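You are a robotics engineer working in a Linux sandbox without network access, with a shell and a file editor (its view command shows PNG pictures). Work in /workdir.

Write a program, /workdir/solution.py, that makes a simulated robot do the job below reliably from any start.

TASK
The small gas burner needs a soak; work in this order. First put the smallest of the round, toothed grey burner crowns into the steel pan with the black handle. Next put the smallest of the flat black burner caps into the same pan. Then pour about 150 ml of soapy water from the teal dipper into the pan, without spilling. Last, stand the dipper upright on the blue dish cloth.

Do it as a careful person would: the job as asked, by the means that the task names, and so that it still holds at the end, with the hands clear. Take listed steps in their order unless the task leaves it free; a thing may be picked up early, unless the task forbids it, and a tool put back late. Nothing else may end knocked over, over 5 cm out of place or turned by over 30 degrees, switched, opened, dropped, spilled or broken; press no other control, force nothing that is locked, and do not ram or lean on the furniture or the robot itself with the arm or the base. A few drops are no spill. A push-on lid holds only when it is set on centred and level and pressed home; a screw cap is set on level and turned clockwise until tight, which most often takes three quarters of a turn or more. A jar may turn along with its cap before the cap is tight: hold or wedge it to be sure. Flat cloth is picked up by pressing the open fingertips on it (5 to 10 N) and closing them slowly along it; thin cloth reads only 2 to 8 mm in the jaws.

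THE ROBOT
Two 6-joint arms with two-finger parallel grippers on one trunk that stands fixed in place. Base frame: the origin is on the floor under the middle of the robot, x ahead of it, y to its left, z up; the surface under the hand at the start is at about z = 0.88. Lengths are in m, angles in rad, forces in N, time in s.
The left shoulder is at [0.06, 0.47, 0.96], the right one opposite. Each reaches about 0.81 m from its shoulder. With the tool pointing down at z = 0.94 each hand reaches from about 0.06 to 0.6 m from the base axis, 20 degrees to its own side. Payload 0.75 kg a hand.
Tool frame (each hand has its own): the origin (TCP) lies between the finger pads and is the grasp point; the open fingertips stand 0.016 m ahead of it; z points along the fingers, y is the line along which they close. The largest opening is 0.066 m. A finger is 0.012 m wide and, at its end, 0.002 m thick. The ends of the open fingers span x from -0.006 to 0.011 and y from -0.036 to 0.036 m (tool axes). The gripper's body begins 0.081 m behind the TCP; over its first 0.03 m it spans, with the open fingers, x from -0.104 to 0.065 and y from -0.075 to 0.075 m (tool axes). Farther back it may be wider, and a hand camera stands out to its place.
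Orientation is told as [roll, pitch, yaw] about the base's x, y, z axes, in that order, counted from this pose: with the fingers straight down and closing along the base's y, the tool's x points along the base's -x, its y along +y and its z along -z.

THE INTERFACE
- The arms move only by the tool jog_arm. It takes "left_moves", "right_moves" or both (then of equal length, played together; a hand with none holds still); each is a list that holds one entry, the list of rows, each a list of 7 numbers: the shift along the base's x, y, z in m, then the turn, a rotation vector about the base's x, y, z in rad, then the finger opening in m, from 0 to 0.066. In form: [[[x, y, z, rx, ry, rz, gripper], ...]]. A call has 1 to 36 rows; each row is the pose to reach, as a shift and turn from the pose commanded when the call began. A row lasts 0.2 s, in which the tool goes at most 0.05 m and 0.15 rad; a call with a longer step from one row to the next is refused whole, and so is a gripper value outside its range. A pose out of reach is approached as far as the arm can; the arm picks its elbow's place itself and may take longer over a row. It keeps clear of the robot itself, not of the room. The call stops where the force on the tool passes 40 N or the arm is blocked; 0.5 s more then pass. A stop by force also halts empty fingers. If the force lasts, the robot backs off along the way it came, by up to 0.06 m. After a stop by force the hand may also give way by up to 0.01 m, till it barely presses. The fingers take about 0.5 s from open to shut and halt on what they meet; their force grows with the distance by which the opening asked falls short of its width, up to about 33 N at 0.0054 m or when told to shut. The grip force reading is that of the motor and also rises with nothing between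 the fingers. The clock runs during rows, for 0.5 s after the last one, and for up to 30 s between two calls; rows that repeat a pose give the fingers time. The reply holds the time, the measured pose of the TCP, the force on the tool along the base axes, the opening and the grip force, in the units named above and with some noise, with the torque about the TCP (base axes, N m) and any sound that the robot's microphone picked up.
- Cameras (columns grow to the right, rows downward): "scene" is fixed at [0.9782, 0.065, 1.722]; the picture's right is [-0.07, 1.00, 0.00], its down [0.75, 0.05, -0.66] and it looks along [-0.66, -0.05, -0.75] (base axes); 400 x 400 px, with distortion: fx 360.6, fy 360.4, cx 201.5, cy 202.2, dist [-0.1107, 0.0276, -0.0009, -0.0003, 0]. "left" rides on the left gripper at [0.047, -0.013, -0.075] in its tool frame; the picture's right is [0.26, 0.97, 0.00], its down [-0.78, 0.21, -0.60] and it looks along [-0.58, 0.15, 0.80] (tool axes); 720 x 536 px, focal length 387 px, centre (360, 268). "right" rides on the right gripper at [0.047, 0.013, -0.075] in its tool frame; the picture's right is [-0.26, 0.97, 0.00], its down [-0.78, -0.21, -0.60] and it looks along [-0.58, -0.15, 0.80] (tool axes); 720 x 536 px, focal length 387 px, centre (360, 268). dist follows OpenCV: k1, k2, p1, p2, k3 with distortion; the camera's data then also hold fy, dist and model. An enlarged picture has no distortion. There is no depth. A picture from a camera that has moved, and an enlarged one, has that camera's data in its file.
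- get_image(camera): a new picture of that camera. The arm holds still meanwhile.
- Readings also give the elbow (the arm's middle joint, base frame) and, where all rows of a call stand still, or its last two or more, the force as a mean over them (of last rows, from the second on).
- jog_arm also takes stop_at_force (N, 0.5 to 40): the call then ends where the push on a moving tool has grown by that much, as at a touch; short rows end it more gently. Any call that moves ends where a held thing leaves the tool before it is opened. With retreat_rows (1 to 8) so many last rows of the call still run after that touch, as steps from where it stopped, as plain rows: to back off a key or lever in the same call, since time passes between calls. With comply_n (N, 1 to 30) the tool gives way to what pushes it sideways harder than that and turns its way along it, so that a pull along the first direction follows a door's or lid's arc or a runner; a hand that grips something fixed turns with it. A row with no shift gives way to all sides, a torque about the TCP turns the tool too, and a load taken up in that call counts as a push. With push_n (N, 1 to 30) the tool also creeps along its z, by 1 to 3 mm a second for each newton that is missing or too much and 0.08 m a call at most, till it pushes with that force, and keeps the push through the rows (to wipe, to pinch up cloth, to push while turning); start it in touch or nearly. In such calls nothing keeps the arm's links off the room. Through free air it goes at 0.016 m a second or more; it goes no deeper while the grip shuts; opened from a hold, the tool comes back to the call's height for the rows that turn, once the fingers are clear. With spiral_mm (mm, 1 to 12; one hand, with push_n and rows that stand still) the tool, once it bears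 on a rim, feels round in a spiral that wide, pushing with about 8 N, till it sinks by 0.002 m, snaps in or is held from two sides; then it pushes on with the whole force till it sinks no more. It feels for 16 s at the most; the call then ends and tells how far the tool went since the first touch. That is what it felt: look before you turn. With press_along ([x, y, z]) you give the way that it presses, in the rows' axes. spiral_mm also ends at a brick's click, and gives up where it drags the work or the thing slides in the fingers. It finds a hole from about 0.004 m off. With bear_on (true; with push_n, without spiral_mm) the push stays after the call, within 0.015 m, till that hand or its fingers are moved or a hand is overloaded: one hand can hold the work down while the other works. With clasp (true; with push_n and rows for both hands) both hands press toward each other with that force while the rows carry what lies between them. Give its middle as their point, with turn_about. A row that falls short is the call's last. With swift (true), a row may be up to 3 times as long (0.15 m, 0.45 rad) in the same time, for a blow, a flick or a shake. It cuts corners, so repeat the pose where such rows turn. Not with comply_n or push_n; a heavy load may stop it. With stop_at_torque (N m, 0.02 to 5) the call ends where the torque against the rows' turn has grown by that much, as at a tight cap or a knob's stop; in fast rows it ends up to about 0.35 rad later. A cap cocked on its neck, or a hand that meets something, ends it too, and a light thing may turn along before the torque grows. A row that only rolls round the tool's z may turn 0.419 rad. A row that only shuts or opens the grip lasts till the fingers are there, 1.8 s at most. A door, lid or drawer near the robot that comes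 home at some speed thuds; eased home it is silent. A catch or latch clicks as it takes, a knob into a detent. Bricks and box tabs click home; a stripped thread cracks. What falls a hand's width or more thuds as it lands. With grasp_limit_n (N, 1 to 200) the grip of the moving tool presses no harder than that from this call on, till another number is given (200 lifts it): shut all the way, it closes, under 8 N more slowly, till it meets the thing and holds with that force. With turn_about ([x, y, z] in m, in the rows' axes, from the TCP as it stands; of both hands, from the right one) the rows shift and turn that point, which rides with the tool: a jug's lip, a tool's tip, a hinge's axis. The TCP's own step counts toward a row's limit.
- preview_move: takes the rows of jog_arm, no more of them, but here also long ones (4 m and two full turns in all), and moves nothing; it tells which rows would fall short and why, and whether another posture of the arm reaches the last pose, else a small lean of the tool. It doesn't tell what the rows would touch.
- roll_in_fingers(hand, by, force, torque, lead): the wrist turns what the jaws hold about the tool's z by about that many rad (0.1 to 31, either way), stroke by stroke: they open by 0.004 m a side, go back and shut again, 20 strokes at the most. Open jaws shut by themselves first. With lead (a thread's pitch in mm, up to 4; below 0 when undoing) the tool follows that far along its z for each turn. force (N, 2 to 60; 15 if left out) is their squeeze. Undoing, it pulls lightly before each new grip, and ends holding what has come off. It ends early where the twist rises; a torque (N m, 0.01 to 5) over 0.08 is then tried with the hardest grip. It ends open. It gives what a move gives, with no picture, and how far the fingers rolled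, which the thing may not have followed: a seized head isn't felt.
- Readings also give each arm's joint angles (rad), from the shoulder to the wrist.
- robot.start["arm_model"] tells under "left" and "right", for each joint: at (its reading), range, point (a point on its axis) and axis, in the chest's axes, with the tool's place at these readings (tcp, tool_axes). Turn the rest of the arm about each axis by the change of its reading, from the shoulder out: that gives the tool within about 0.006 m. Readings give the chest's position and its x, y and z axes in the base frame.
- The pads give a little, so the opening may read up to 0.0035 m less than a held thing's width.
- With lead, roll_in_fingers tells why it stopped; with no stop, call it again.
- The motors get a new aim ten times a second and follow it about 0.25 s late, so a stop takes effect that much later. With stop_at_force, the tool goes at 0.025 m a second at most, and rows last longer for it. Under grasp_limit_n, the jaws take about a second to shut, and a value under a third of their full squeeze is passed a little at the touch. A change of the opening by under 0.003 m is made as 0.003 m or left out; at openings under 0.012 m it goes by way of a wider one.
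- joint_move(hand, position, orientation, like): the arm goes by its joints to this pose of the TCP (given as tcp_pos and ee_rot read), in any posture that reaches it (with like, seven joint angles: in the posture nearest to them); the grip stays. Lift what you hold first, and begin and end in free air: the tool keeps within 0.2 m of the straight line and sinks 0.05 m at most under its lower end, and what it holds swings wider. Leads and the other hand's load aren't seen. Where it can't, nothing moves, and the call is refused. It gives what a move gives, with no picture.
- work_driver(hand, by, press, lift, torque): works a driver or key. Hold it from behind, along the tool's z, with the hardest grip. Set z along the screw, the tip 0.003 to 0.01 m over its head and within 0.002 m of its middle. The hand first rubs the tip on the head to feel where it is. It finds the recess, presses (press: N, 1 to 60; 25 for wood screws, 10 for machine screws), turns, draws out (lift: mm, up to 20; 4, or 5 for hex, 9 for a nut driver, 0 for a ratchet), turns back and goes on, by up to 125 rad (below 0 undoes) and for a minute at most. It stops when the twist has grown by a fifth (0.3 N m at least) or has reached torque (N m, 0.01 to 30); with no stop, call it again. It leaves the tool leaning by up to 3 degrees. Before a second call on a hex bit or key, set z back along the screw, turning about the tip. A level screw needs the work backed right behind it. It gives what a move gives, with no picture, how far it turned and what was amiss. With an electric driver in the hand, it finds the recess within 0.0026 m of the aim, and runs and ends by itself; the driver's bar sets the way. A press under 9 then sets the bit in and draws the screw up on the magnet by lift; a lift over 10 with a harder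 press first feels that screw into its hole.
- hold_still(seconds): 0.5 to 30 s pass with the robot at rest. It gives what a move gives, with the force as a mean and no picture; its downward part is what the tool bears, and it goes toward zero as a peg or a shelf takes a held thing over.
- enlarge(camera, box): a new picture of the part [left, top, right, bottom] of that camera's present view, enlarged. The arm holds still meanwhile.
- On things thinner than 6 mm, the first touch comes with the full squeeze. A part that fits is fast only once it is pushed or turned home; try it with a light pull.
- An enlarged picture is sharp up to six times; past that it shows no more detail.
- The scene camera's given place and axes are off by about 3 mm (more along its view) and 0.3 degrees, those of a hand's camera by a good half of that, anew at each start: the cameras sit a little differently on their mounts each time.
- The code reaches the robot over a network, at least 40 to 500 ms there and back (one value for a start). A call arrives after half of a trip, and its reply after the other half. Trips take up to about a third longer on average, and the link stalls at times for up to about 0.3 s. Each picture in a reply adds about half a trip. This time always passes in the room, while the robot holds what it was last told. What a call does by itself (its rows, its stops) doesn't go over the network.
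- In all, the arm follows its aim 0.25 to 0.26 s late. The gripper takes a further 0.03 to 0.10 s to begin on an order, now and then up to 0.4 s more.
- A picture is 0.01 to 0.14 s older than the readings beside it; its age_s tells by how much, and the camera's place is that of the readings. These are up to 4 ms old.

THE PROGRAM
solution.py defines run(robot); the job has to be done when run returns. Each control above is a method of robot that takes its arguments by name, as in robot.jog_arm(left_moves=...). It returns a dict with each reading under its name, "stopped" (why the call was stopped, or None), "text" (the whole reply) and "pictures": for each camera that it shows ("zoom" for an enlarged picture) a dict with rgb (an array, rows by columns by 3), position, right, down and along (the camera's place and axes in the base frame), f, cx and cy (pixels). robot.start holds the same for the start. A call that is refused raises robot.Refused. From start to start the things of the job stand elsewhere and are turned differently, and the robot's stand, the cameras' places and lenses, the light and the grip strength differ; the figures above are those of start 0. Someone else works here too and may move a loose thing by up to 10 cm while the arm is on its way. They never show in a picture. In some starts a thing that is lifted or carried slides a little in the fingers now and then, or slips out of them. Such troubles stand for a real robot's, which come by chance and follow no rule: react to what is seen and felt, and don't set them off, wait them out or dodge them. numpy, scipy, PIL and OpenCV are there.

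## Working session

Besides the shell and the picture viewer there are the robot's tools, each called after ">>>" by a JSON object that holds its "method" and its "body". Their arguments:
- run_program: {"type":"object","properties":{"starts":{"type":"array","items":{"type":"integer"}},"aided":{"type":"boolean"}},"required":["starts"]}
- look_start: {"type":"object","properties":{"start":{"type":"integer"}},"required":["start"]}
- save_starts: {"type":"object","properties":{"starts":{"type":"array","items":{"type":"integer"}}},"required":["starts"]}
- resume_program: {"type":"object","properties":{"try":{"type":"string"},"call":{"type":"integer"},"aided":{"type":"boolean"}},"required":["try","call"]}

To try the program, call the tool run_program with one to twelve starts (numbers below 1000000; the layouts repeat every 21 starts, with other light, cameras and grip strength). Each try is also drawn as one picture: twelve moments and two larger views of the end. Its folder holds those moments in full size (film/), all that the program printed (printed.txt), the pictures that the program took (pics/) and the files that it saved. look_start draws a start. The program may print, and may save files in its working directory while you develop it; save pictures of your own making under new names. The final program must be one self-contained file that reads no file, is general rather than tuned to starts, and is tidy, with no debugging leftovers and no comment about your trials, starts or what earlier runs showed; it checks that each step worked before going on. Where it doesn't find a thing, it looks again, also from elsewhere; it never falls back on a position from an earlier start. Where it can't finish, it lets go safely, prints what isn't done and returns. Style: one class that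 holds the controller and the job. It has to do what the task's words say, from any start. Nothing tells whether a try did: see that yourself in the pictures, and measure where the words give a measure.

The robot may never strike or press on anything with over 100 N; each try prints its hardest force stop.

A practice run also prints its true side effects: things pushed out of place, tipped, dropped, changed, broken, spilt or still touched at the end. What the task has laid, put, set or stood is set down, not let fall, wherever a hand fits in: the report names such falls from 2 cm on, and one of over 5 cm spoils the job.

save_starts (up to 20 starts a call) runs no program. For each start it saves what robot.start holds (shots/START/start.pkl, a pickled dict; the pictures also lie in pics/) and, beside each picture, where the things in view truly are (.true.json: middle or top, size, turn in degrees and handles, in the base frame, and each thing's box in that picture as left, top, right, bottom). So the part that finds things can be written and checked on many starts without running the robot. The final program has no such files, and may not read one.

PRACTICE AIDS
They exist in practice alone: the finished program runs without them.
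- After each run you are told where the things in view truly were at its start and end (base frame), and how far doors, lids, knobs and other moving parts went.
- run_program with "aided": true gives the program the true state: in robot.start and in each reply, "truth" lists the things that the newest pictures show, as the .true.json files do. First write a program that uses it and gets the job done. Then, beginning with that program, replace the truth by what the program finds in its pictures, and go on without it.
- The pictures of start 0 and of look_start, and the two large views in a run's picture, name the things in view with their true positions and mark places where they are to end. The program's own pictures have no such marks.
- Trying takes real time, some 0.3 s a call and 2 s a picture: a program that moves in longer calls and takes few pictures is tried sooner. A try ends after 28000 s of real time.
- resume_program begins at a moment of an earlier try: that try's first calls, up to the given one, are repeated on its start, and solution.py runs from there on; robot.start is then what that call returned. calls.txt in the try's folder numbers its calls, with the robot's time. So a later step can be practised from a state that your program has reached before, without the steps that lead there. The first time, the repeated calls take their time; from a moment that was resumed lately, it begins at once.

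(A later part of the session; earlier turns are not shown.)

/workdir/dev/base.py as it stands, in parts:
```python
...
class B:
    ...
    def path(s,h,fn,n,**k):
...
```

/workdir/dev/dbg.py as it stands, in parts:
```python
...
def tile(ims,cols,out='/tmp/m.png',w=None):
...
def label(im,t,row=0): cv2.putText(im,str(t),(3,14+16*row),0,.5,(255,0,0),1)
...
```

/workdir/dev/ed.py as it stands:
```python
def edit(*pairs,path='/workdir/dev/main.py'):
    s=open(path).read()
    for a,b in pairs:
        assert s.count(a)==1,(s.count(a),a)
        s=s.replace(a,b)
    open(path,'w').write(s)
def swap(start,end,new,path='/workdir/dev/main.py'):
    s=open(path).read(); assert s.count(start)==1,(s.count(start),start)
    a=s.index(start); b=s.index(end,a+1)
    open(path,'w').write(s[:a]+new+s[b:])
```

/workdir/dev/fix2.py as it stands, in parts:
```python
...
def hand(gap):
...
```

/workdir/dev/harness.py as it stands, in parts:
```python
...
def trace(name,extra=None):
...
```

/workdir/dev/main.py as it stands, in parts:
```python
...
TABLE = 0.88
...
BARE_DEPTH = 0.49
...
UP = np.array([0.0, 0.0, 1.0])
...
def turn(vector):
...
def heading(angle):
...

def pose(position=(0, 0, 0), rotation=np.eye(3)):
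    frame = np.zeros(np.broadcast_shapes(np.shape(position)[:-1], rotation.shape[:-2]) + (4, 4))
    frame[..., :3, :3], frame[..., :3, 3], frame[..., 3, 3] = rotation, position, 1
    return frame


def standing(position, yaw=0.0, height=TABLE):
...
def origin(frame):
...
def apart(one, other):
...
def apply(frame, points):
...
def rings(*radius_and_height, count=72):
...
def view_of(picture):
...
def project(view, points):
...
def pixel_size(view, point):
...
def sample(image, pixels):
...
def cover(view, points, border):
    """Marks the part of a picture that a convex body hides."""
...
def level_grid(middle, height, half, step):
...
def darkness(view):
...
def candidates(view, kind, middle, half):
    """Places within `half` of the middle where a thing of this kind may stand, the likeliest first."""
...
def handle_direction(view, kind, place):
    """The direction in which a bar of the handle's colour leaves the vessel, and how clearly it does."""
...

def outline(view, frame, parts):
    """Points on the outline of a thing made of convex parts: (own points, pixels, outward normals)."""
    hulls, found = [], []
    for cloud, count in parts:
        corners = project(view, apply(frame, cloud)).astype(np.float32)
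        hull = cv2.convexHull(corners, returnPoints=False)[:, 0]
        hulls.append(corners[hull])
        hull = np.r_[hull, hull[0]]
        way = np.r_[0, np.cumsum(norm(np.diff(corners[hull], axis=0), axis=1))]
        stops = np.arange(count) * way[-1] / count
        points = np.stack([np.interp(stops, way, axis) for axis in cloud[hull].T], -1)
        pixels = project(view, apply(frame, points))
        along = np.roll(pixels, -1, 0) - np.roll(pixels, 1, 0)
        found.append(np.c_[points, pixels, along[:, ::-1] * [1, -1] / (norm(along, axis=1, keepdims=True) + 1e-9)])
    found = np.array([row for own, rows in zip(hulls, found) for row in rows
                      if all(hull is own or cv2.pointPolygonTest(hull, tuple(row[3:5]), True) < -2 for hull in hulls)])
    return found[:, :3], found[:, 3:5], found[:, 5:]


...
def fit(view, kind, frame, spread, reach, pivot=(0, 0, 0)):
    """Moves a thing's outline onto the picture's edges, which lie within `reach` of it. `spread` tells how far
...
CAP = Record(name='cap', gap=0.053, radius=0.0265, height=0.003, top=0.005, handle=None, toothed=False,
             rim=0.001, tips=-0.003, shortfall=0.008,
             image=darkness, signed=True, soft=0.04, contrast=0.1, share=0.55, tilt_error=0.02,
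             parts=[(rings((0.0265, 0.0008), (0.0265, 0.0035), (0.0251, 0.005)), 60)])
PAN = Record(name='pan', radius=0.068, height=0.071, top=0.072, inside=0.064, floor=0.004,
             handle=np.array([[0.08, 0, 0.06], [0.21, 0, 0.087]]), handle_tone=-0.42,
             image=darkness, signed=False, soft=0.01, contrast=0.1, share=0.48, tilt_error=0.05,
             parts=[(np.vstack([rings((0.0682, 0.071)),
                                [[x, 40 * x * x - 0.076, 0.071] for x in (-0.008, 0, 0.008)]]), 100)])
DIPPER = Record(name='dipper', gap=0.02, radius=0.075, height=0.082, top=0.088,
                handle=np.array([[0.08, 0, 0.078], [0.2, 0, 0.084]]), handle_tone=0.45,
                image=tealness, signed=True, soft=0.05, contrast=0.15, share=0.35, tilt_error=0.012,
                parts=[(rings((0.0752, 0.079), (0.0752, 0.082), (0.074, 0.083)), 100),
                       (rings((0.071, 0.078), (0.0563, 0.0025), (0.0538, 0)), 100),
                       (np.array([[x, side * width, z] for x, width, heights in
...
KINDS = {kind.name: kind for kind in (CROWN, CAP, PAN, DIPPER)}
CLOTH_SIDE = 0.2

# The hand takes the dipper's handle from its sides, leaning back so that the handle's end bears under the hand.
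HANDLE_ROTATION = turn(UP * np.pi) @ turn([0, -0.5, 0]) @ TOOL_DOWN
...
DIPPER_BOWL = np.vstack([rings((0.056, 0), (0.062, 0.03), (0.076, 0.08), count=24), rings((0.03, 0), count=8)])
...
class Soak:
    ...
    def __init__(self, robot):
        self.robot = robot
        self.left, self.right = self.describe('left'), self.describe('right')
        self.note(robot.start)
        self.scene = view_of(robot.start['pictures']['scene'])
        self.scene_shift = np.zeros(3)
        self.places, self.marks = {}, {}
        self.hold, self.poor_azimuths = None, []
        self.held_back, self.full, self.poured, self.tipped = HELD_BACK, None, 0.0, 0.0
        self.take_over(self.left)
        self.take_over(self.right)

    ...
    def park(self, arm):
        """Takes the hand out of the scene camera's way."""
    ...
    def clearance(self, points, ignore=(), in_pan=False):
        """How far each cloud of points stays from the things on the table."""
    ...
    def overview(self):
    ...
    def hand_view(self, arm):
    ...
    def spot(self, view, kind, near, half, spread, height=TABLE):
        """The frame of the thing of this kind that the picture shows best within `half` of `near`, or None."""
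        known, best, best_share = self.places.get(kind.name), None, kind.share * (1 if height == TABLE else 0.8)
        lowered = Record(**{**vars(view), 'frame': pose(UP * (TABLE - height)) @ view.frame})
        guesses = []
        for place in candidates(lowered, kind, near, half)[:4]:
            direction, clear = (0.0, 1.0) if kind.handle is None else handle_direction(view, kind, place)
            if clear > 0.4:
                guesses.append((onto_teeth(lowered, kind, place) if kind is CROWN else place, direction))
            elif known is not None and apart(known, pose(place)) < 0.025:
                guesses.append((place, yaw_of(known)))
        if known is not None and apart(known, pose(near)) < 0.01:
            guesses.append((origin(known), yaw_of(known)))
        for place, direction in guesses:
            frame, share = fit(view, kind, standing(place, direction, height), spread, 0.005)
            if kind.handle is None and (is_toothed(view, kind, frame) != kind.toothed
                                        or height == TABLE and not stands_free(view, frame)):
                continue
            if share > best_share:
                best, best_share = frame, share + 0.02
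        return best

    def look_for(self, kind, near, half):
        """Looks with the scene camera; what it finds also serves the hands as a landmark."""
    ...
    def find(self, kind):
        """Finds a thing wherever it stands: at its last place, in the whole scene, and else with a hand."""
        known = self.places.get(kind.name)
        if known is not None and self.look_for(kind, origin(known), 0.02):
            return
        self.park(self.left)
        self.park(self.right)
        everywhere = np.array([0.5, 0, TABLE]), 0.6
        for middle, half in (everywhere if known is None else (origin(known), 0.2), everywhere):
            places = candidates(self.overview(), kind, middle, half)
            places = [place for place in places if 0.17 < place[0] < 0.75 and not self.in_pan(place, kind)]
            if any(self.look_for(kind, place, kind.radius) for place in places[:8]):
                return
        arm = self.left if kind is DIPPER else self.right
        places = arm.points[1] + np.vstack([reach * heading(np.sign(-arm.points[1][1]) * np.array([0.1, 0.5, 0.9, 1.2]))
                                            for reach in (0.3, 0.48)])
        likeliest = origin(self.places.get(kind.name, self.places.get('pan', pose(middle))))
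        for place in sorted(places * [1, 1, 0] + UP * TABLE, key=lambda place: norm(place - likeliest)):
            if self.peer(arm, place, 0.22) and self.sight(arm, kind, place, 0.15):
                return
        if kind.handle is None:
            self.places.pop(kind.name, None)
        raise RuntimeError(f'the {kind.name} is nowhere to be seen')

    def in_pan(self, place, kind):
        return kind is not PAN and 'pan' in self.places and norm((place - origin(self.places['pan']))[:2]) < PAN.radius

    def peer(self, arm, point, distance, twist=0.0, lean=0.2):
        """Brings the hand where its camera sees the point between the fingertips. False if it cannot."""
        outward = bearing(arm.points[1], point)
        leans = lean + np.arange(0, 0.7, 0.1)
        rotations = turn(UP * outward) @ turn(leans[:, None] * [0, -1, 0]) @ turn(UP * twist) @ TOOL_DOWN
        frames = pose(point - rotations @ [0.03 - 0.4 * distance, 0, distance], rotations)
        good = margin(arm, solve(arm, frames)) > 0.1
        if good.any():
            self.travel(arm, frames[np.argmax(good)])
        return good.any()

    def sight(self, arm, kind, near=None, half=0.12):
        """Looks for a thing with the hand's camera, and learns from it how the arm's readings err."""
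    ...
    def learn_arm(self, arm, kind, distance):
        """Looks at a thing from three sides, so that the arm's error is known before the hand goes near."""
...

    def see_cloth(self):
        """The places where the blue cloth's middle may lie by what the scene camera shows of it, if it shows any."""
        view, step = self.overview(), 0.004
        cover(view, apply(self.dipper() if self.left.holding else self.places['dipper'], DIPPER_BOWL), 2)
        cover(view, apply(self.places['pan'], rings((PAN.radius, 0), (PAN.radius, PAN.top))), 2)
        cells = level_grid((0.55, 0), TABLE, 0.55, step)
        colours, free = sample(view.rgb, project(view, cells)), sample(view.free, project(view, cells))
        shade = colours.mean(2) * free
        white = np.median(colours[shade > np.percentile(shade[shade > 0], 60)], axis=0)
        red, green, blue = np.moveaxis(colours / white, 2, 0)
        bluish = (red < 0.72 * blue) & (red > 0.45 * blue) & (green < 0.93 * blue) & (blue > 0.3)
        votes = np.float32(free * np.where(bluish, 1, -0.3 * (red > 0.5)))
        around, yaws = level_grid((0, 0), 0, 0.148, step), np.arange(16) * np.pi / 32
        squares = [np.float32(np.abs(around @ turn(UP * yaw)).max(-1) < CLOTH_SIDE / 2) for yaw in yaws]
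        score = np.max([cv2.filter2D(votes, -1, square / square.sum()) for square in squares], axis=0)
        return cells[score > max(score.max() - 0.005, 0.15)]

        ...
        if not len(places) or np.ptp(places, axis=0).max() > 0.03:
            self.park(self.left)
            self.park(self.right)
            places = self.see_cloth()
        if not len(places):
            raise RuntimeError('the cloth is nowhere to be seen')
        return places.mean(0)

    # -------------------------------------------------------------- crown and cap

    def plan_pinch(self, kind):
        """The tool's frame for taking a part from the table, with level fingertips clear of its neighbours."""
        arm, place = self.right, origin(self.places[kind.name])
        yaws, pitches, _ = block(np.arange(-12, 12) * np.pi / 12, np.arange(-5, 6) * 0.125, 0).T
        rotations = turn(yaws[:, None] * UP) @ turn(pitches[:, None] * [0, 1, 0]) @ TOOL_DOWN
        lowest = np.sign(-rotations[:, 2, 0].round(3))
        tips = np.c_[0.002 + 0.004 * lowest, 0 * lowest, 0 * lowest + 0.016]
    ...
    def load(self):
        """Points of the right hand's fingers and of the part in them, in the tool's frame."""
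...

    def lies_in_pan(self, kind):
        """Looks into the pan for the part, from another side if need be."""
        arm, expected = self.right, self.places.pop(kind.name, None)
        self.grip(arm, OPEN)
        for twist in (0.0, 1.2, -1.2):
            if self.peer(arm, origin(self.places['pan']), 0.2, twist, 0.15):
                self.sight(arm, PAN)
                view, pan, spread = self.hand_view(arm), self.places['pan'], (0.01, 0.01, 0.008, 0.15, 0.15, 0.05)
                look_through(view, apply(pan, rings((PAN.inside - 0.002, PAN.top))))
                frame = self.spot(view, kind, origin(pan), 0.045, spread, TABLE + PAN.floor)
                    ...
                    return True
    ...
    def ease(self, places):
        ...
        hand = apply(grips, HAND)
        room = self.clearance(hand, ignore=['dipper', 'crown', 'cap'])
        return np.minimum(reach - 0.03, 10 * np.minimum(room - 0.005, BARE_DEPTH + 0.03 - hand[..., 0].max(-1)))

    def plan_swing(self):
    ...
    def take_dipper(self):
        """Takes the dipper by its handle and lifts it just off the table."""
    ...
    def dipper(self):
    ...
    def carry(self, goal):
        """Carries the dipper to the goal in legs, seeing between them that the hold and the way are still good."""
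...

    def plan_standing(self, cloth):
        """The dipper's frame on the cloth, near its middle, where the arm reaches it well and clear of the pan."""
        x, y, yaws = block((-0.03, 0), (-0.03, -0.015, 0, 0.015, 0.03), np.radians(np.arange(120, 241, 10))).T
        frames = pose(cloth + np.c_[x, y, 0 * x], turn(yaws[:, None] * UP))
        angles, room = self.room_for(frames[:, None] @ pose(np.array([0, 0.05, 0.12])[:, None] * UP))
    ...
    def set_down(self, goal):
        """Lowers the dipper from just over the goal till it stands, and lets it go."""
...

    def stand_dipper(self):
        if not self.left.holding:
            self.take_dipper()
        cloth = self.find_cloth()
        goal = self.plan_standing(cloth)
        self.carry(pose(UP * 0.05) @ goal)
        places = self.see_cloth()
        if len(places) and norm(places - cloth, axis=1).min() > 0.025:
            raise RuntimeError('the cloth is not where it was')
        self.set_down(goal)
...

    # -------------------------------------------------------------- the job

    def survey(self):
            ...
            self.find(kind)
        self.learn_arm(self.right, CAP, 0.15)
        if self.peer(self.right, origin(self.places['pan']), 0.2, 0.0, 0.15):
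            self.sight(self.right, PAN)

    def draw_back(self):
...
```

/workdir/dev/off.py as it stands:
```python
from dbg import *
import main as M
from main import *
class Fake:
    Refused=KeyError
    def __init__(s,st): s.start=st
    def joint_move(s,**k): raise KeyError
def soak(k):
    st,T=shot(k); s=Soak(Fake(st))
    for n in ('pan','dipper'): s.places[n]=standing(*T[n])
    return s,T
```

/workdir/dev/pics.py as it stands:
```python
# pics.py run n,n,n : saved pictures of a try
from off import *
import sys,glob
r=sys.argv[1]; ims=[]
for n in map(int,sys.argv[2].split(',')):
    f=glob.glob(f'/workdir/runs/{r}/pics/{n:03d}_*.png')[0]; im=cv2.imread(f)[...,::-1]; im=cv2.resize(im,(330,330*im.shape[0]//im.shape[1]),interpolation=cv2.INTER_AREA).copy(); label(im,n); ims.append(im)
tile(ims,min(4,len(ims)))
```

View /tmp/m.png

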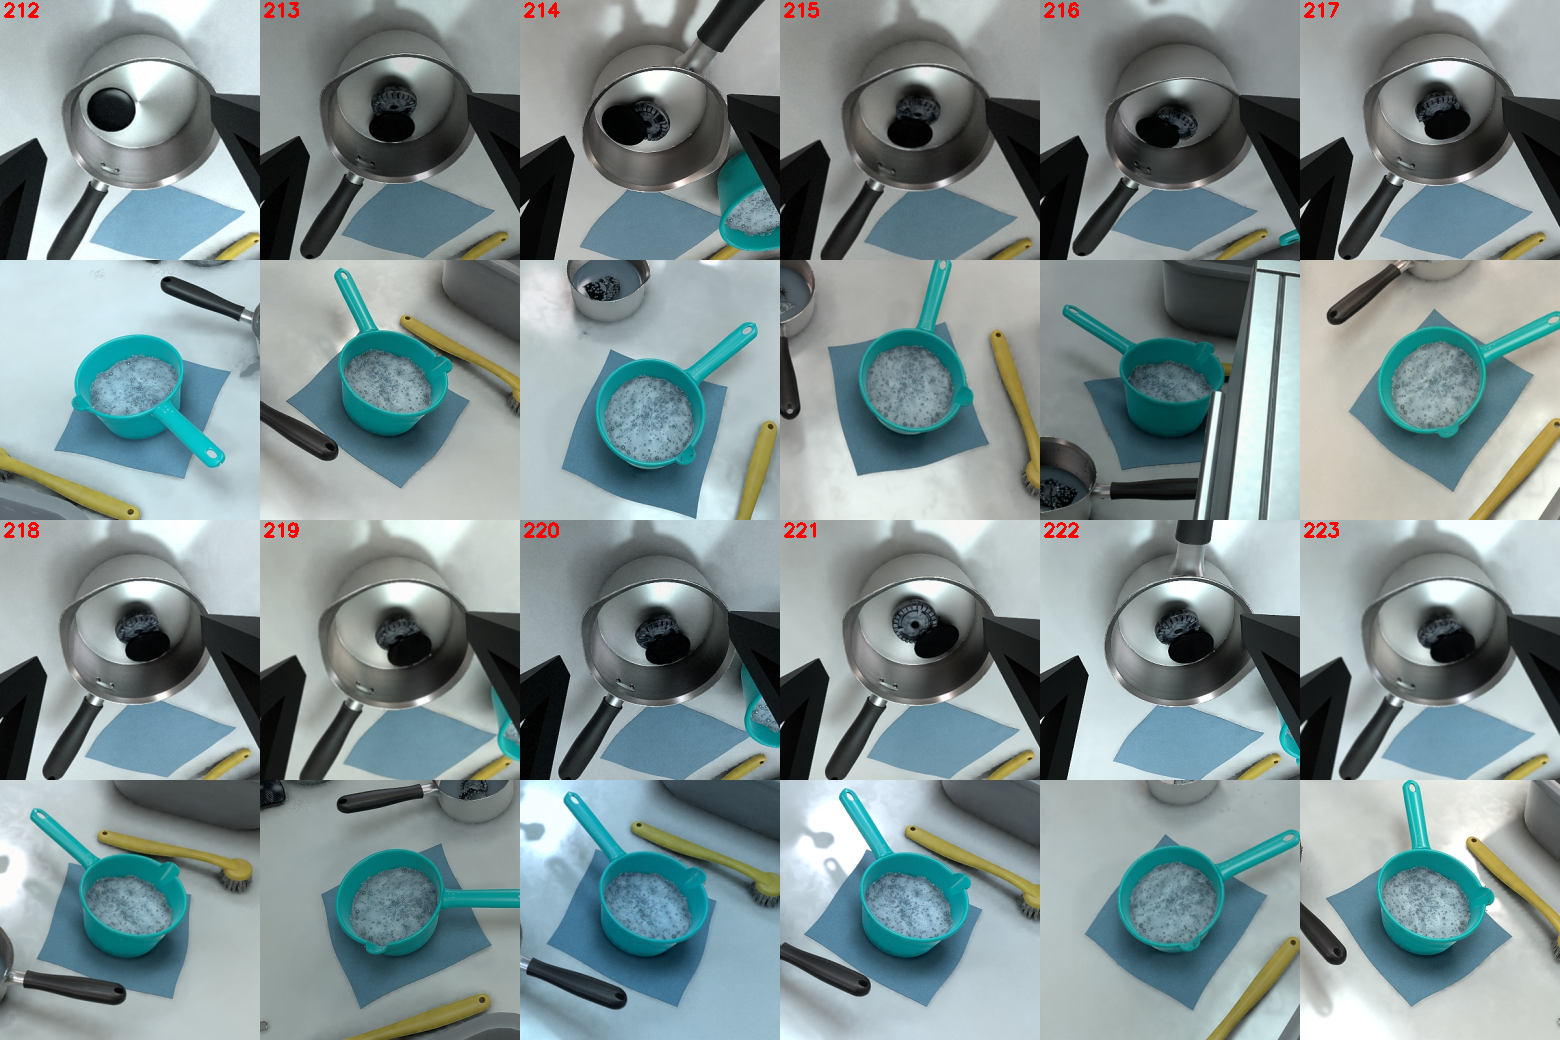

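```bash
cd /workdir/dev; python pics.py 047_start212 6,7,9,23,24,25,27,28,30,32,33,45,48,73,88,89
```

```text
(no output)
```

View /tmp/m.png

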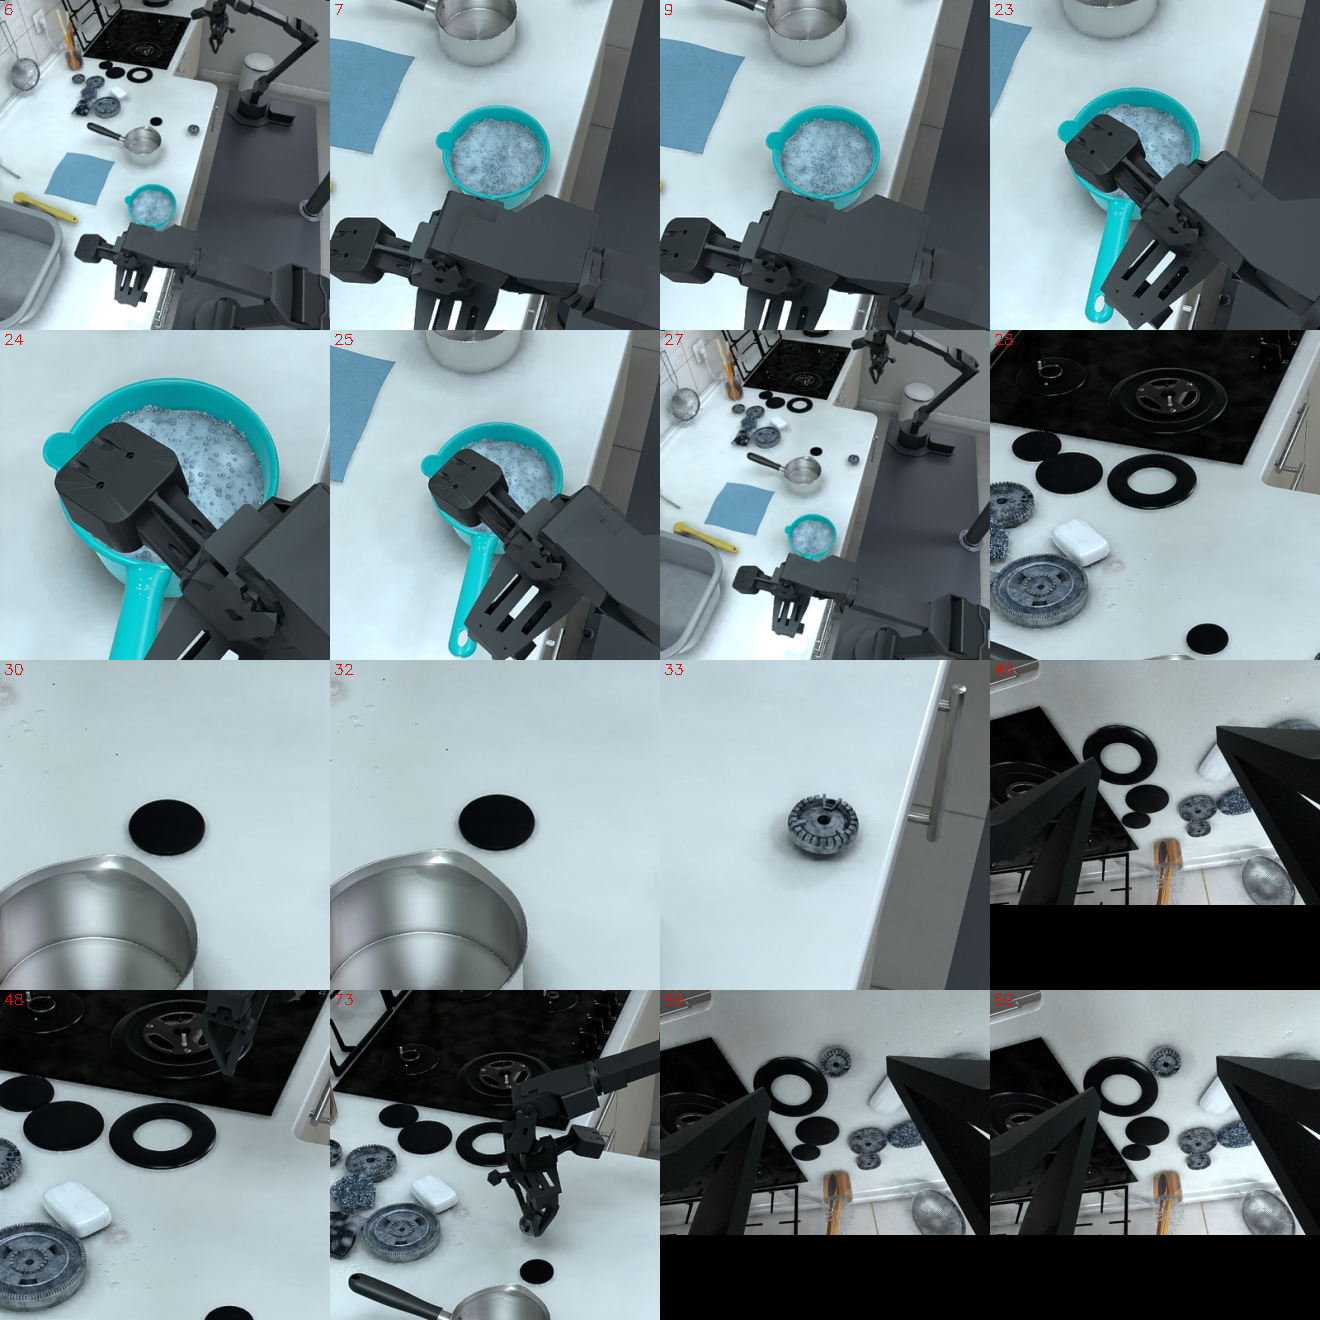

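>>> {"method": "save_starts", "body": {"starts": [1000,1001,1002,1003,1004,1005,1006,1007,1008,1009,1010,1011,1012,1013,1014,1015,1016,1017,1018,1019]}}

```text
shots/1000: start.pkl, pics/000_scene.true.json, pics/000_right.true.json, pics/000_left.true.json
shots/1001: start.pkl, pics/000_scene.true.json, pics/000_right.true.json, pics/000_left.true.json
shots/1002: start.pkl, pics/000_scene.true.json, pics/000_right.true.json, pics/000_left.true.json
shots/1003: start.pkl, pics/000_scene.true.json, pics/000_right.true.json, pics/000_left.true.json
shots/1004: start.pkl, pics/000_scene.true.json, pics/000_right.true.json, pics/000_left.true.json
shots/1005: start.pkl, pics/000_scene.true.json, pics/000_right.true.json, pics/000_left.true.json
shots/1006: start.pkl, pics/000_scene.true.json, pics/000_right.true.json, pics/000_left.true.json
shots/1007: start.pkl, pics/000_scene.true.json, pics/000_right.true.json, pics/000_left.true.json
shots/1008: start.pkl, pics/000_scene.true.json, pics/000_right.true.json, pics/000_left.true.json
shots/1009: start.pkl, pics/000_scene.true.json, pics/000_right.true.json, pics/000_left.true.json
shots/1010: start.pkl, pics/000_scene.true.json, pics/000_right.true.json, pics/000_left.true.json
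shots/1011: start.pkl, pics/000_scene.true.json, pics/000_right.true.json, pics/000_left.true.json
shots/1012: start.pkl, pics/000_scene.true.json, pics/000_right.true.json, pics/000_left.true.json
shots/1013: start.pkl, pics/000_scene.true.json, pics/000_right.true.json, pics/000_left.true.json
shots/1014: start.pkl, pics/000_scene.true.json, pics/000_right.true.json, pics/000_left.true.json
shots/1015: start.pkl, pics/000_scene.true.json, pics/000_right.true.json, pics/000_left.true.json
shots/1016: start.pkl, pics/000_scene.true.json, pics/000_right.true.json, pics/000_left.true.json
shots/1017: start.pkl, pics/000_scene.true.json, pics/000_right.true.json, pics/000_left.true.json
shots/1018: start.pkl, pics/000_scene.true.json, pics/000_right.true.json, pics/000_left.true.json
shots/1019: start.pkl, pics/000_scene.true.json, pics/000_right.true.json, pics/000_left.true.json
```

```bash
ls /workdir/shots | tr '\n' ' '; df -h /workdir | tail -1
```

```text
0 1 10 1000 1001 1002 1003 1004 1005 1006 1007 1008 1009 1010 1011 1012 1013 1014 1015 1016 1017 1018 1019 11 12 13 14 15 16 17 18 19 2 20 3 4 5 6 7 8 9 /dev/vda        252G  9.0G   73G  12% /
```

```bash
cd /workdir/dev; cat > t67.py <<'E'
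from off import *
import glob,os,json
S={}
for f in glob.glob('/workdir/runs/*/pics/000_scene.png'):
    k=int(f.split('/')[3].split('start')[1])
    if os.path.exists(f.replace('pics/000_scene.png','log.pkl')) or 1: S.setdefault(k,f)
for f in glob.glob('/workdir/shots/*/pics/000_scene.png'): S[int(f.split('/')[3])]=f
rows=[]
for k,f in S.items():
    j=json.load(open(f[:-4]+'.json')); p=np.array(j['position']); a=np.array(j['along'])
    rows.append((np.degrees(np.arctan2(-a[1],-a[0])),k,p,f))
rows.sort(key=lambda r:r[0]); print(len(rows))
print(' '.join(f'{k}:{az:.0f}' for az,k,p,f in rows))
ims=[]
for az,k,p,f in rows[:21]+rows[-21:]:
    im=cv2.resize(cv2.imread(f)[...,::-1],(230,230),interpolation=cv2.INTER_AREA).copy(); label(im,f'{k} {az:.0f} {p.round(2)}'); ims.append(im)
tile(ims,7)
E
python t67.py
```

```text
170
146:-86 1015:-85 104:-81 49:-78 216:-76 1007:-75 167:-74 101:-72 218:-69 111:-69 29:-65 37:-60 160:-59 220:-59 117:-58 185:-55 221:-52 122:-50 133:-48 48:-48 2:-48 148:-46 4:-46 108:-46 200:-45 164:-44 213:-43 1019:-42 116:-41 44:-40 1:-40 211:-39 46:-38 137:-38 10:-37 61:-37 1017:-37 14:-36 58:-36 9:-36 145:-35 153:-35 203:-35 1016:-35 143:-34 26:-34 28:-34 30:-33 102:-33 186:-31 103:-30 223:-30 119:-29 62:-29 135:-28 1005:-28 6:-28 1011:-27 1003:-26 147:-24 174:-24 1009:-24 204:-23 3:-23 47:-22 63:-22 60:-22 1000:-20 54:-19 40:-19 16:-18 171:-18 149:-16 142:-16 162:-15 22:-14 114:-14 144:-14 19:-12 1010:-12 100:-12 132:-10 215:-10 139:-9 205:-7 161:-6 23:1 121:2 66:3 0:4 64:13 1002:15 21:16 45:17 1013:17 123:19 68:20 170:20 18:21 214:22 107:22 209:26 120:26 208:28 140:29 165:30 113:30 1012:30 1001:30 57:31 13:31 1014:33 55:33 59:33 202:33 169:34 67:34 222:35 217:36 134:37 112:37 210:38 105:40 1004:41 31:41 15:41 65:42 141:43 1006:44 206:44 5:44 27:45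 1008:45 11:45 24:46 163:47 131:48 201:49 7:50 8:50 150:50 17:50 115:51 12:51 207:52 25:52 20:52 50:52 43:53 32:53 188:55 166:58 136:58 1018:58 130:58 151:59 118:59 138:61 181:62 42:62 168:64 52:64 219:64 152:66 53:94 212:106 110:107 51:108 106:116 109:124
```

View /tmp/m.png

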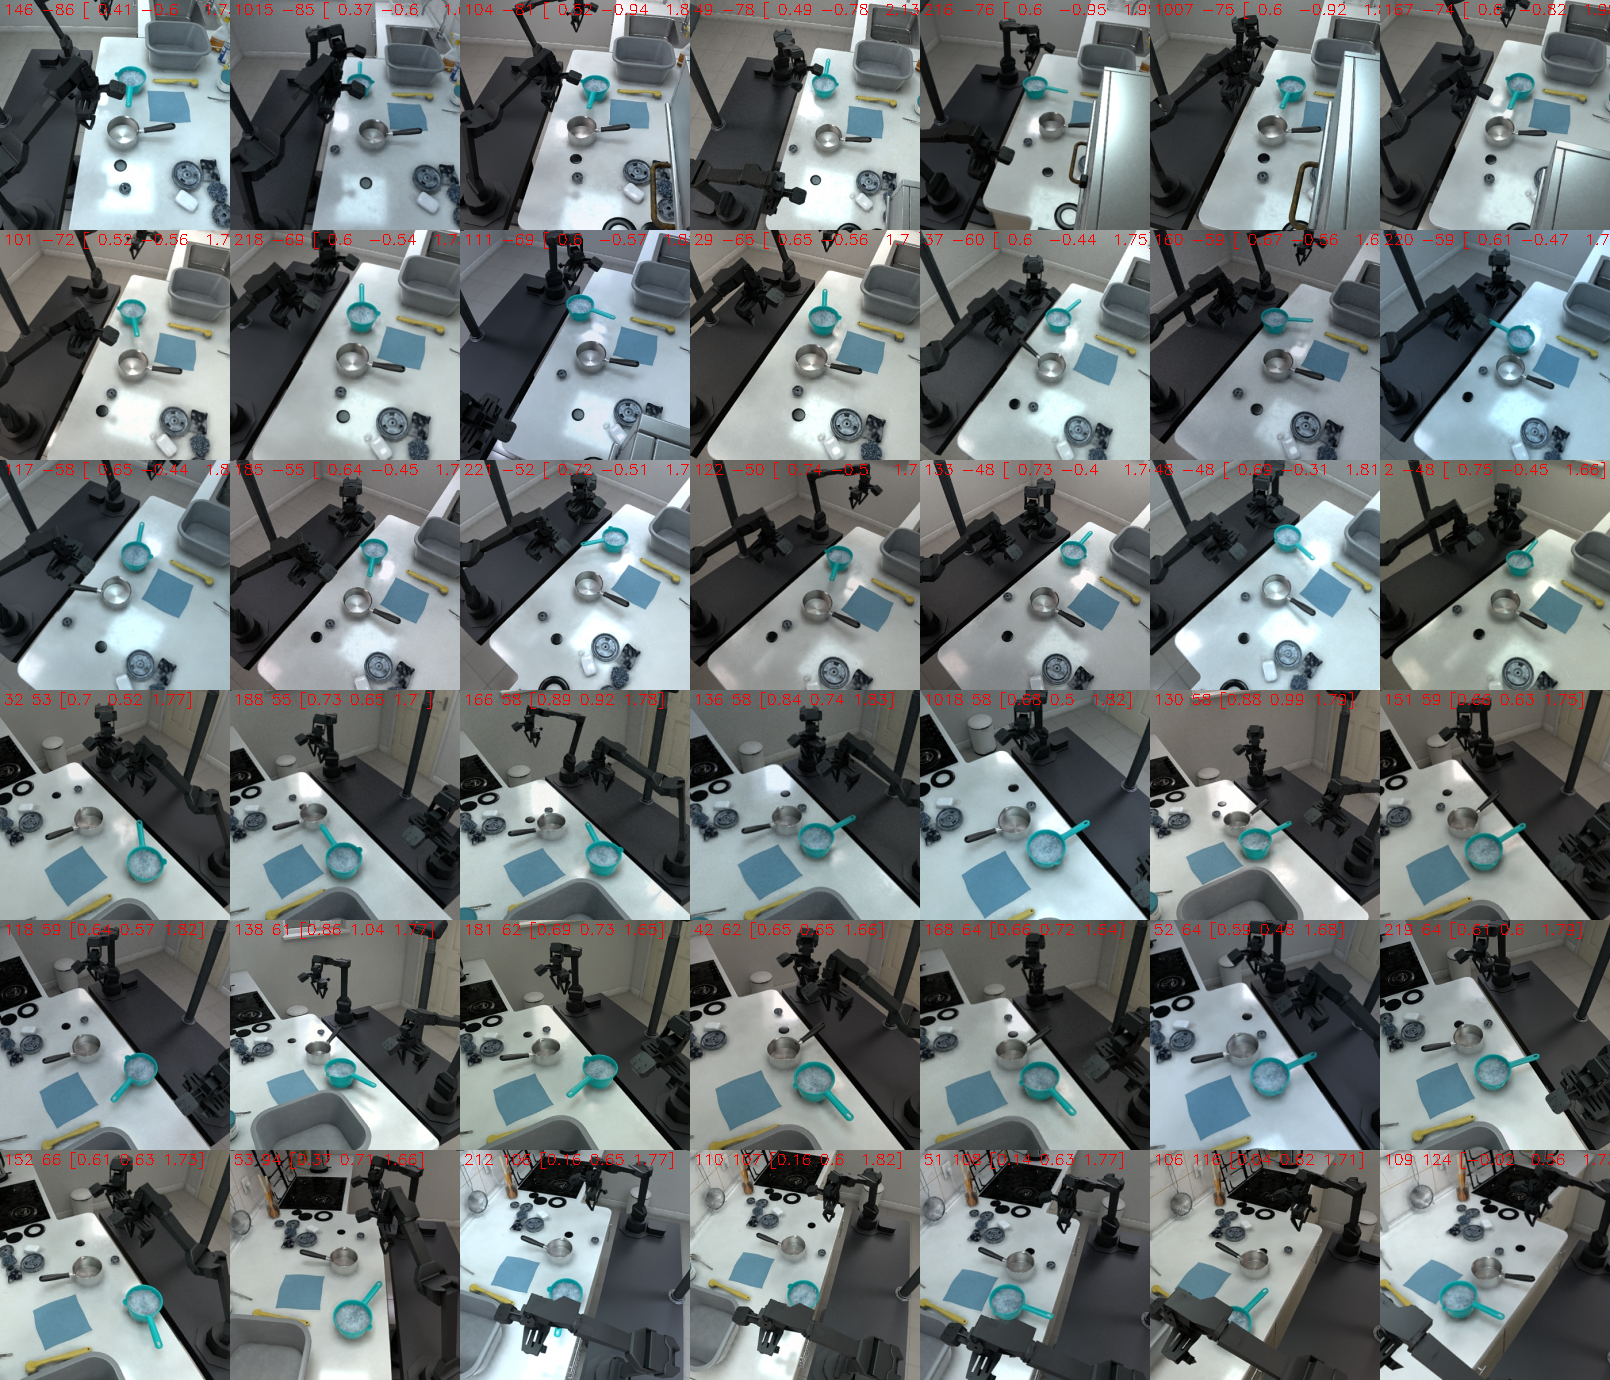

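```bash
cd /workdir/dev; cat > t68.py <<'E'
from off import *
import glob,os,json
from multiprocessing import Pool
def scenes():
    S={}
    for f in sorted(glob.glob('/workdir/runs/*/pics/000_scene.png')):
        if f.split('/')[3][:3] not in ('033','034','039','040','041','042','043'): S.setdefault(int(f.split('/')[3].split('start')[1]),f)
    for f in glob.glob('/workdir/shots/*/pics/000_scene.png'): S[int(f.split('/')[3])]=f
    return S
def load(f):
    pic=json.load(open(f[:-4]+'.json')); pic['rgb']=cv2.imread(f)[...,::-1].copy(); return view_of(pic)
def fakezoom(v,point,half):
    size=400; w=int(np.clip(2*half/pixel_size(v,point),size/6,size)); c=np.clip(project(v,point)-w/2,0,size-w).astype(int); k=size/w
    z=Record(**vars(v)); z.rgb=cv2.resize(v.rgb[c[1]:c[1]+w,c[0]:c[0]+w],(size,size),interpolation=cv2.INTER_CUBIC)
    z.focal=v.focal*k; z.centre=(v.centre-c)*k; return z
def one(a):
    k,f=a; v=load(f); s,T=soak(k%21); s.places.clear(); out=[]
    P=[p for p in candidates(v,PAN,np.array([.5,0,TABLE]),.6) if .17<p[0]<.75][:8]
    for i,p in enumerate(P):
        z=fakezoom(v,np.r_[p[:2],TABLE+.036],.228)
        fr=s.spot(z,PAN,p,PAN.radius,(0.01,0.01,1e-6,1e-6,1e-6,0.05))
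        if fr is None: continue
        band=-sample(darkness(z),project(z,apply(fr,rings((.055,.071))))[None])
        sh=fit(z,PAN,fr,(0.01,0.01,1e-6,1e-6,1e-6,0.05),.002)[1]
        out.append((k,i,norm((origin(fr)-T['pan'][0])[:2]),origin(fr)[:2],sh,handle_direction(z,PAN,origin(fr))[1],np.percentile(band,[25,50,75])))
    return k,out
if __name__=='__main__':
    with Pool(2) as p: R=p.map(one,list(scenes().items()))
    good=[o for k,out in R for o in out if o[2]<.02]; bad=[o for k,out in R for o in out if o[2]>=.02]
    print('missed',[k for k,out in R if not any(o[2]<.02 for o in out)])
    print('rank',np.bincount([min(o[1] for o in out if o[2]<.02) for k,out in R if any(o[2]<.02 for o in out)]))
    print('true',np.percentile([[o[4],o[5],*o[6]] for o in good],[0,2,10,50,100],axis=0).round(2))
    print(len(bad))
    for o in bad[:70]: print(o[0],o[1],o[3].round(2),f'{o[4]:.2f} {o[5]:.2f}',o[6].round(2))
E
time python t68.py
```

```text
missed []
rank [162   8]
true [[0.51 0.63 0.28 0.36 0.5 ]
 [0.54 0.67 0.3  0.38 0.52]
 [0.58 0.76 0.34 0.43 0.56]
 [0.66 0.94 0.43 0.56 0.67]
 [0.81 1.01 0.66 0.9  1.07]]
7
57 7 [ 0.48 -0.6 ] 0.62 0.53 [0.7  0.72 0.77]
104 1 [ 0.67 -0.29] 0.25 0.51 [0.28 0.35 0.4 ]
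165 1 [0.29 0.26] 0.49 0.70 [0.45 0.64 0.82]
168 0 [ 0.31 -0.56] 0.51 0.41 [0.72 0.78 0.83]
181 3 [ 0.68 -0.17] 0.58 0.46 [0.25 0.31 0.42]
219 1 [ 0.61 -0.45] 0.56 0.70 [0.05 0.13 0.39]
222 7 [0.63 0.4 ] 0.52 0.60 [0.56 0.6  0.62]
real	1m34.267s
user	2m58.969s
sys	0m2.350s
```

```bash
cd /workdir/dev; cat ../runs/0{29,30,32,35,36}_*/trace.txt | grep -o "sight(right, pan) -> [A-Za-z]*" | sort | uniq -c; grep -B6 "sight(right, pan) -> False" ../runs/0{29,30,32,35,36}_*/trace.txt | grep "fit pan\|False" | cut -c1-150 | head -30; python - <<'E'
import glob,re,numpy as np
sh=[];zs=[]
for f in sum([glob.glob(f'/workdir/runs/{p}_*/trace.txt') for p in ('029','030','035','036')],[]):
    T=open(f).read().split('\n'); cur=[]
    for l in T:
        m=re.search(r'fit pan pic \d+ .* share (\S+)',l)
        if m: cur.append(float(m.group(1)))
        elif 'sight(right, pan)' in l: sh.append(max(cur,default=0)); cur=[]
        elif 'look_for(pan' in l: zs.append(max(cur,default=0)); cur=[]
print(len(sh),np.percentile(sh,[0,1,5,25,50,100]),len(zs),np.percentile(zs,[0,1,5,25,50,100]))
E
```

```text
    222 sight(right, pan) -> True
180 [0.61   0.6437 0.69   0.76   0.8    0.95  ] 683 [0.     0.2728 0.611  0.73   0.8    0.99  ]
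```

```bash
cd /workdir/dev; python pics.py 047_start216 237,254,264,269,280,290,294,296,300,316,338,354
```

```text
(no output)
```

View /tmp/m.png

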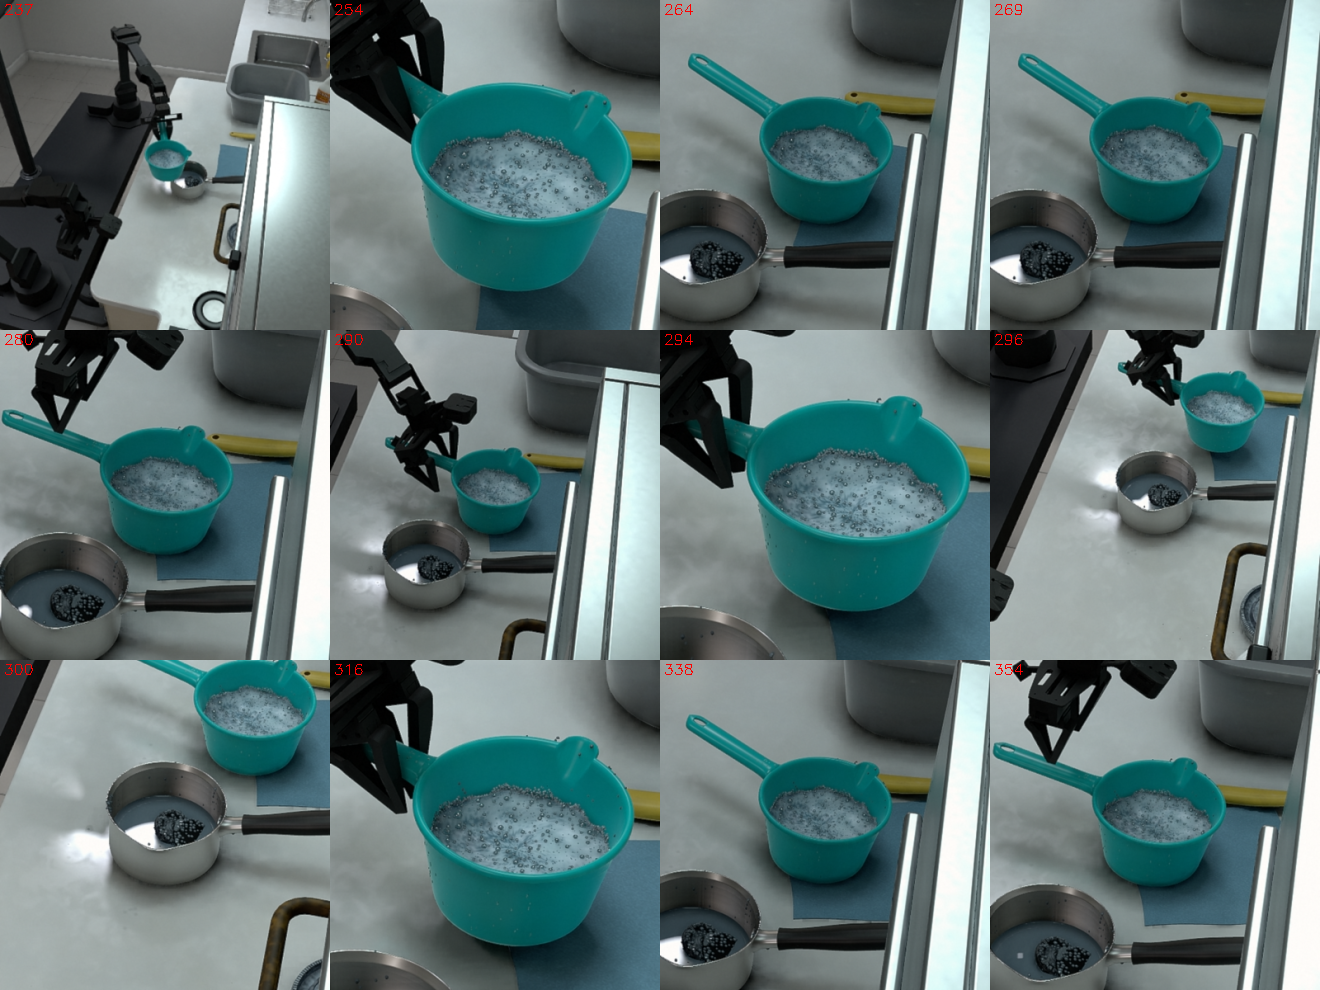

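```bash
cd /workdir/dev; cp main.py main_047.py; cat > fix27.py <<'E'
from ed import *
edit(('''def outline(view, frame, parts):''','''def is_steel(view, frame):
    """Whether the wall inside a pan's rim is not black, as the wok burner's ring is."""
    return np.median(sample(darkness(view), project(view, apply(frame, rings((0.055, 0.071))))[None])) < -0.2


def outline(view, frame, parts):'''),
('''            if share > best_share:
''','''            if share > best_share and (kind is not PAN or is_steel(view, frame)):
'''),
('''        self.places, self.marks = {}, {}
''','''        self.places, self.marks, self.decoys, self.cloth = {}, {}, [], None
'''),
('''            places = [place for place in places if 0.17 < place[0] < 0.75 and not self.in_pan(place, kind)]
''','''            places = [place for place in places if 0.17 < place[0] < 0.75 and not self.ruled_out(place, kind)]
'''))
swap('''        arm = self.left if kind is DIPPER else self.right
''','''    def peer(self''','''        arm = self.left if kind is DIPPER else self.right
        likeliest = origin(self.places.get(kind.name, self.places.get('pan', pose(middle))))
        if any(self.sight(arm, kind, place, 0.15) for place in self.sweep(arm, likeliest)):
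            return
        if kind.handle is None:
            self.places.pop(kind.name, None)
        raise RuntimeError(f'the {kind.name} is nowhere to be seen')

    def in_pan(self, place, kind):
        return kind is not PAN and 'pan' in self.places and norm((place - origin(self.places['pan']))[:2]) < PAN.radius

    def ruled_out(self, place, kind):
        return self.in_pan(place, kind) or kind is PAN and any(apart(pose(place), seen) < 0.1 for seen in self.decoys)

    def sweep(self, arm, likeliest):
        """Points the hand's camera at one part of the table after the other, the likeliest first."""
        bearings = np.sign(-arm.points[1][1]) * np.array([0.1, 0.5, 0.9, 1.2])
        places = origin(standing(arm.points[1])) + np.vstack([reach * heading(bearings) for reach in (0.3, 0.48)])
        for place in sorted([origin(standing(likeliest)), *places], key=lambda place: norm(place - likeliest)):
            if self.peer(arm, place, 0.22):
                yield place

''')
swap('''    def see_cloth(self):''','''    # -------------------------------------------------------------- crown and cap''','''    def see_cloth(self, view):
        """Corrects the middle of the blue cloth as far as the picture calls for. Returns the share of it that shows."""
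        step = 0.004
        cover(view, apply(self.dipper() if self.left.holding else self.places['dipper'], DIPPER_BOWL), 2)
        cover(view, apply(self.places['pan'], rings((PAN.radius, 0), (PAN.radius, PAN.top))), 2)
        cells = level_grid((0.55, 0), TABLE, 0.55, step)
        colours, free = sample(view.rgb, project(view, cells)), sample(view.free, project(view, cells))
        shade = colours.mean(2) * free
        white = np.median(colours[shade > np.percentile(shade[shade > 0], 60)], axis=0)
        red, green, blue = np.moveaxis(colours / white, 2, 0)
        bluish = (red < 0.72 * blue) & (red > 0.45 * blue) & (green < 0.93 * blue) & (blue > 0.3)
        votes = np.float32(free * np.where(bluish, 1, -0.3 * (red > 0.5)))
        around, yaws = level_grid((0, 0), 0, 0.148, step), np.arange(16) * np.pi / 32
        squares = [np.float32(np.abs(around @ turn(UP * yaw)).max(-1) < CLOTH_SIDE / 2) for yaw in yaws]
        score = np.max([cv2.filter2D(votes, -1, square / square.sum()) for square in squares], axis=0)
        best = np.argmax(score if self.cloth is None else score - 0.8 * norm(cells - self.cloth, axis=-1))
        if score.flat[best] > 0.15:
            self.cloth = cells.reshape(-1, 3)[best]
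        return score.flat[best]

    def find_cloth(self):
        """Finds the cloth, with the left hand's camera if the scene camera shows too little of it."""
        arm = self.left
        self.park(arm)
        if self.see_cloth(self.overview()) < CLOTH_SHOWING:
            self.learn_arm(arm, DIPPER, 0.17)
            for _ in self.sweep(arm, origin(self.places['dipper']) if self.cloth is None else self.cloth):
                if self.see_cloth(self.hand_view(arm)) > CLOTH_SHOWING:
                    break
            self.park(arm)
        if self.cloth is None:
            raise RuntimeError('the cloth is nowhere to be seen')

''')
edit(('''CLOTH_SIDE = 0.2
''','''CLOTH_SIDE = 0.2
CLOTH_SHOWING = 0.7
'''),
('''            if self.peer(arm, origin(self.places['pan']), 0.2, twist, 0.15):
                self.sight(arm, PAN)
''','''            if self.look_into_pan(twist):
'''),
('''    def lies_in_pan(self, kind):''','''    def look_into_pan(self, twist=0.0):
        """Brings the right hand's camera over the pan. False if it does not show the pan there."""
        return self.peer(self.right, origin(self.places['pan']), 0.2, twist, 0.15) and self.sight(self.right, PAN)

    def lies_in_pan(self, kind):'''),
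('''        room = self.clearance(hand, ignore=['dipper', 'crown', 'cap'])
        return np.minimum(reach - 0.03, 10 * np.minimum(room - 0.005, BARE_DEPTH + 0.03 - hand[..., 0].max(-1)))
''','''        room, depth = self.clearance(hand, ignore=['dipper', 'crown', 'cap']), np.maximum(places[:, 0, 3], BARE_DEPTH)
        return np.minimum(reach - 0.03, 10 * np.minimum(room - 0.005, depth + 0.03 - hand[..., 0].max(-1)))
'''),
('''    def plan_standing(self, cloth):''','''    def plan_standing(self):'''),
('''        frames = pose(cloth + np.c_[x, y, 0 * x]''','''        frames = pose(self.cloth + np.c_[x, y, 0 * x]'''))
swap('''    def stand_dipper(self):''','''    # -------------------------------------------------------------- the job''','''    def stands_on_cloth(self):
        self.park(self.left)
        self.find(DIPPER)
        self.see_cloth(self.overview())
        return np.abs(self.cloth - origin(self.places['dipper'])).max() < 0.045

    def stand_dipper(self):
        if not self.left.holding:
            if self.stands_on_cloth():
                return
            self.take_dipper()
        self.see_cloth(self.overview())
        cloth, goal = self.cloth, self.plan_standing()
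        self.carry(pose(UP * 0.05) @ goal)
        self.see_cloth(self.overview())
        if norm(self.cloth - cloth) > 0.025:
            raise RuntimeError('the cloth is not where it was')
        self.set_down(goal)
        if not self.stands_on_cloth():
            raise RuntimeError('the dipper does not stand on the cloth')

''')
edit(('''        self.learn_arm(self.right, CAP, 0.15)
        if self.peer(self.right, origin(self.places['pan']), 0.2, 0.0, 0.15):
            self.sight(self.right, PAN)
''','''        self.find_cloth()
        self.learn_arm(self.right, CAP, 0.15)
        if not any(self.look_into_pan(twist) for twist in (0.0, 1.2)):
            self.decoys.append(self.places.pop('pan'))
            raise RuntimeError('what looked like the pan is something else')
'''))
E
python fix27.py; awk 'length>120' main.py; python -c "import main"; grep -n "find_cloth\|see_cloth\|plan_standing" sim.py harness.py
```

```text
sim.py:68:    def see_cloth(s): return s.cloth[None]
harness.py:65:for n in ['plan_pinch','plan_setting','pick','set_in_pan','take_dipper','pour','stand_dipper','set_down','plan_pour','plan_standing','find','survey','put_in_pan','hover']: trace(n)
harness.py:66:trace('see_cloth',lambda s,r:f'{r.mean(0) if len(r) else None} n {len(r)}')
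```

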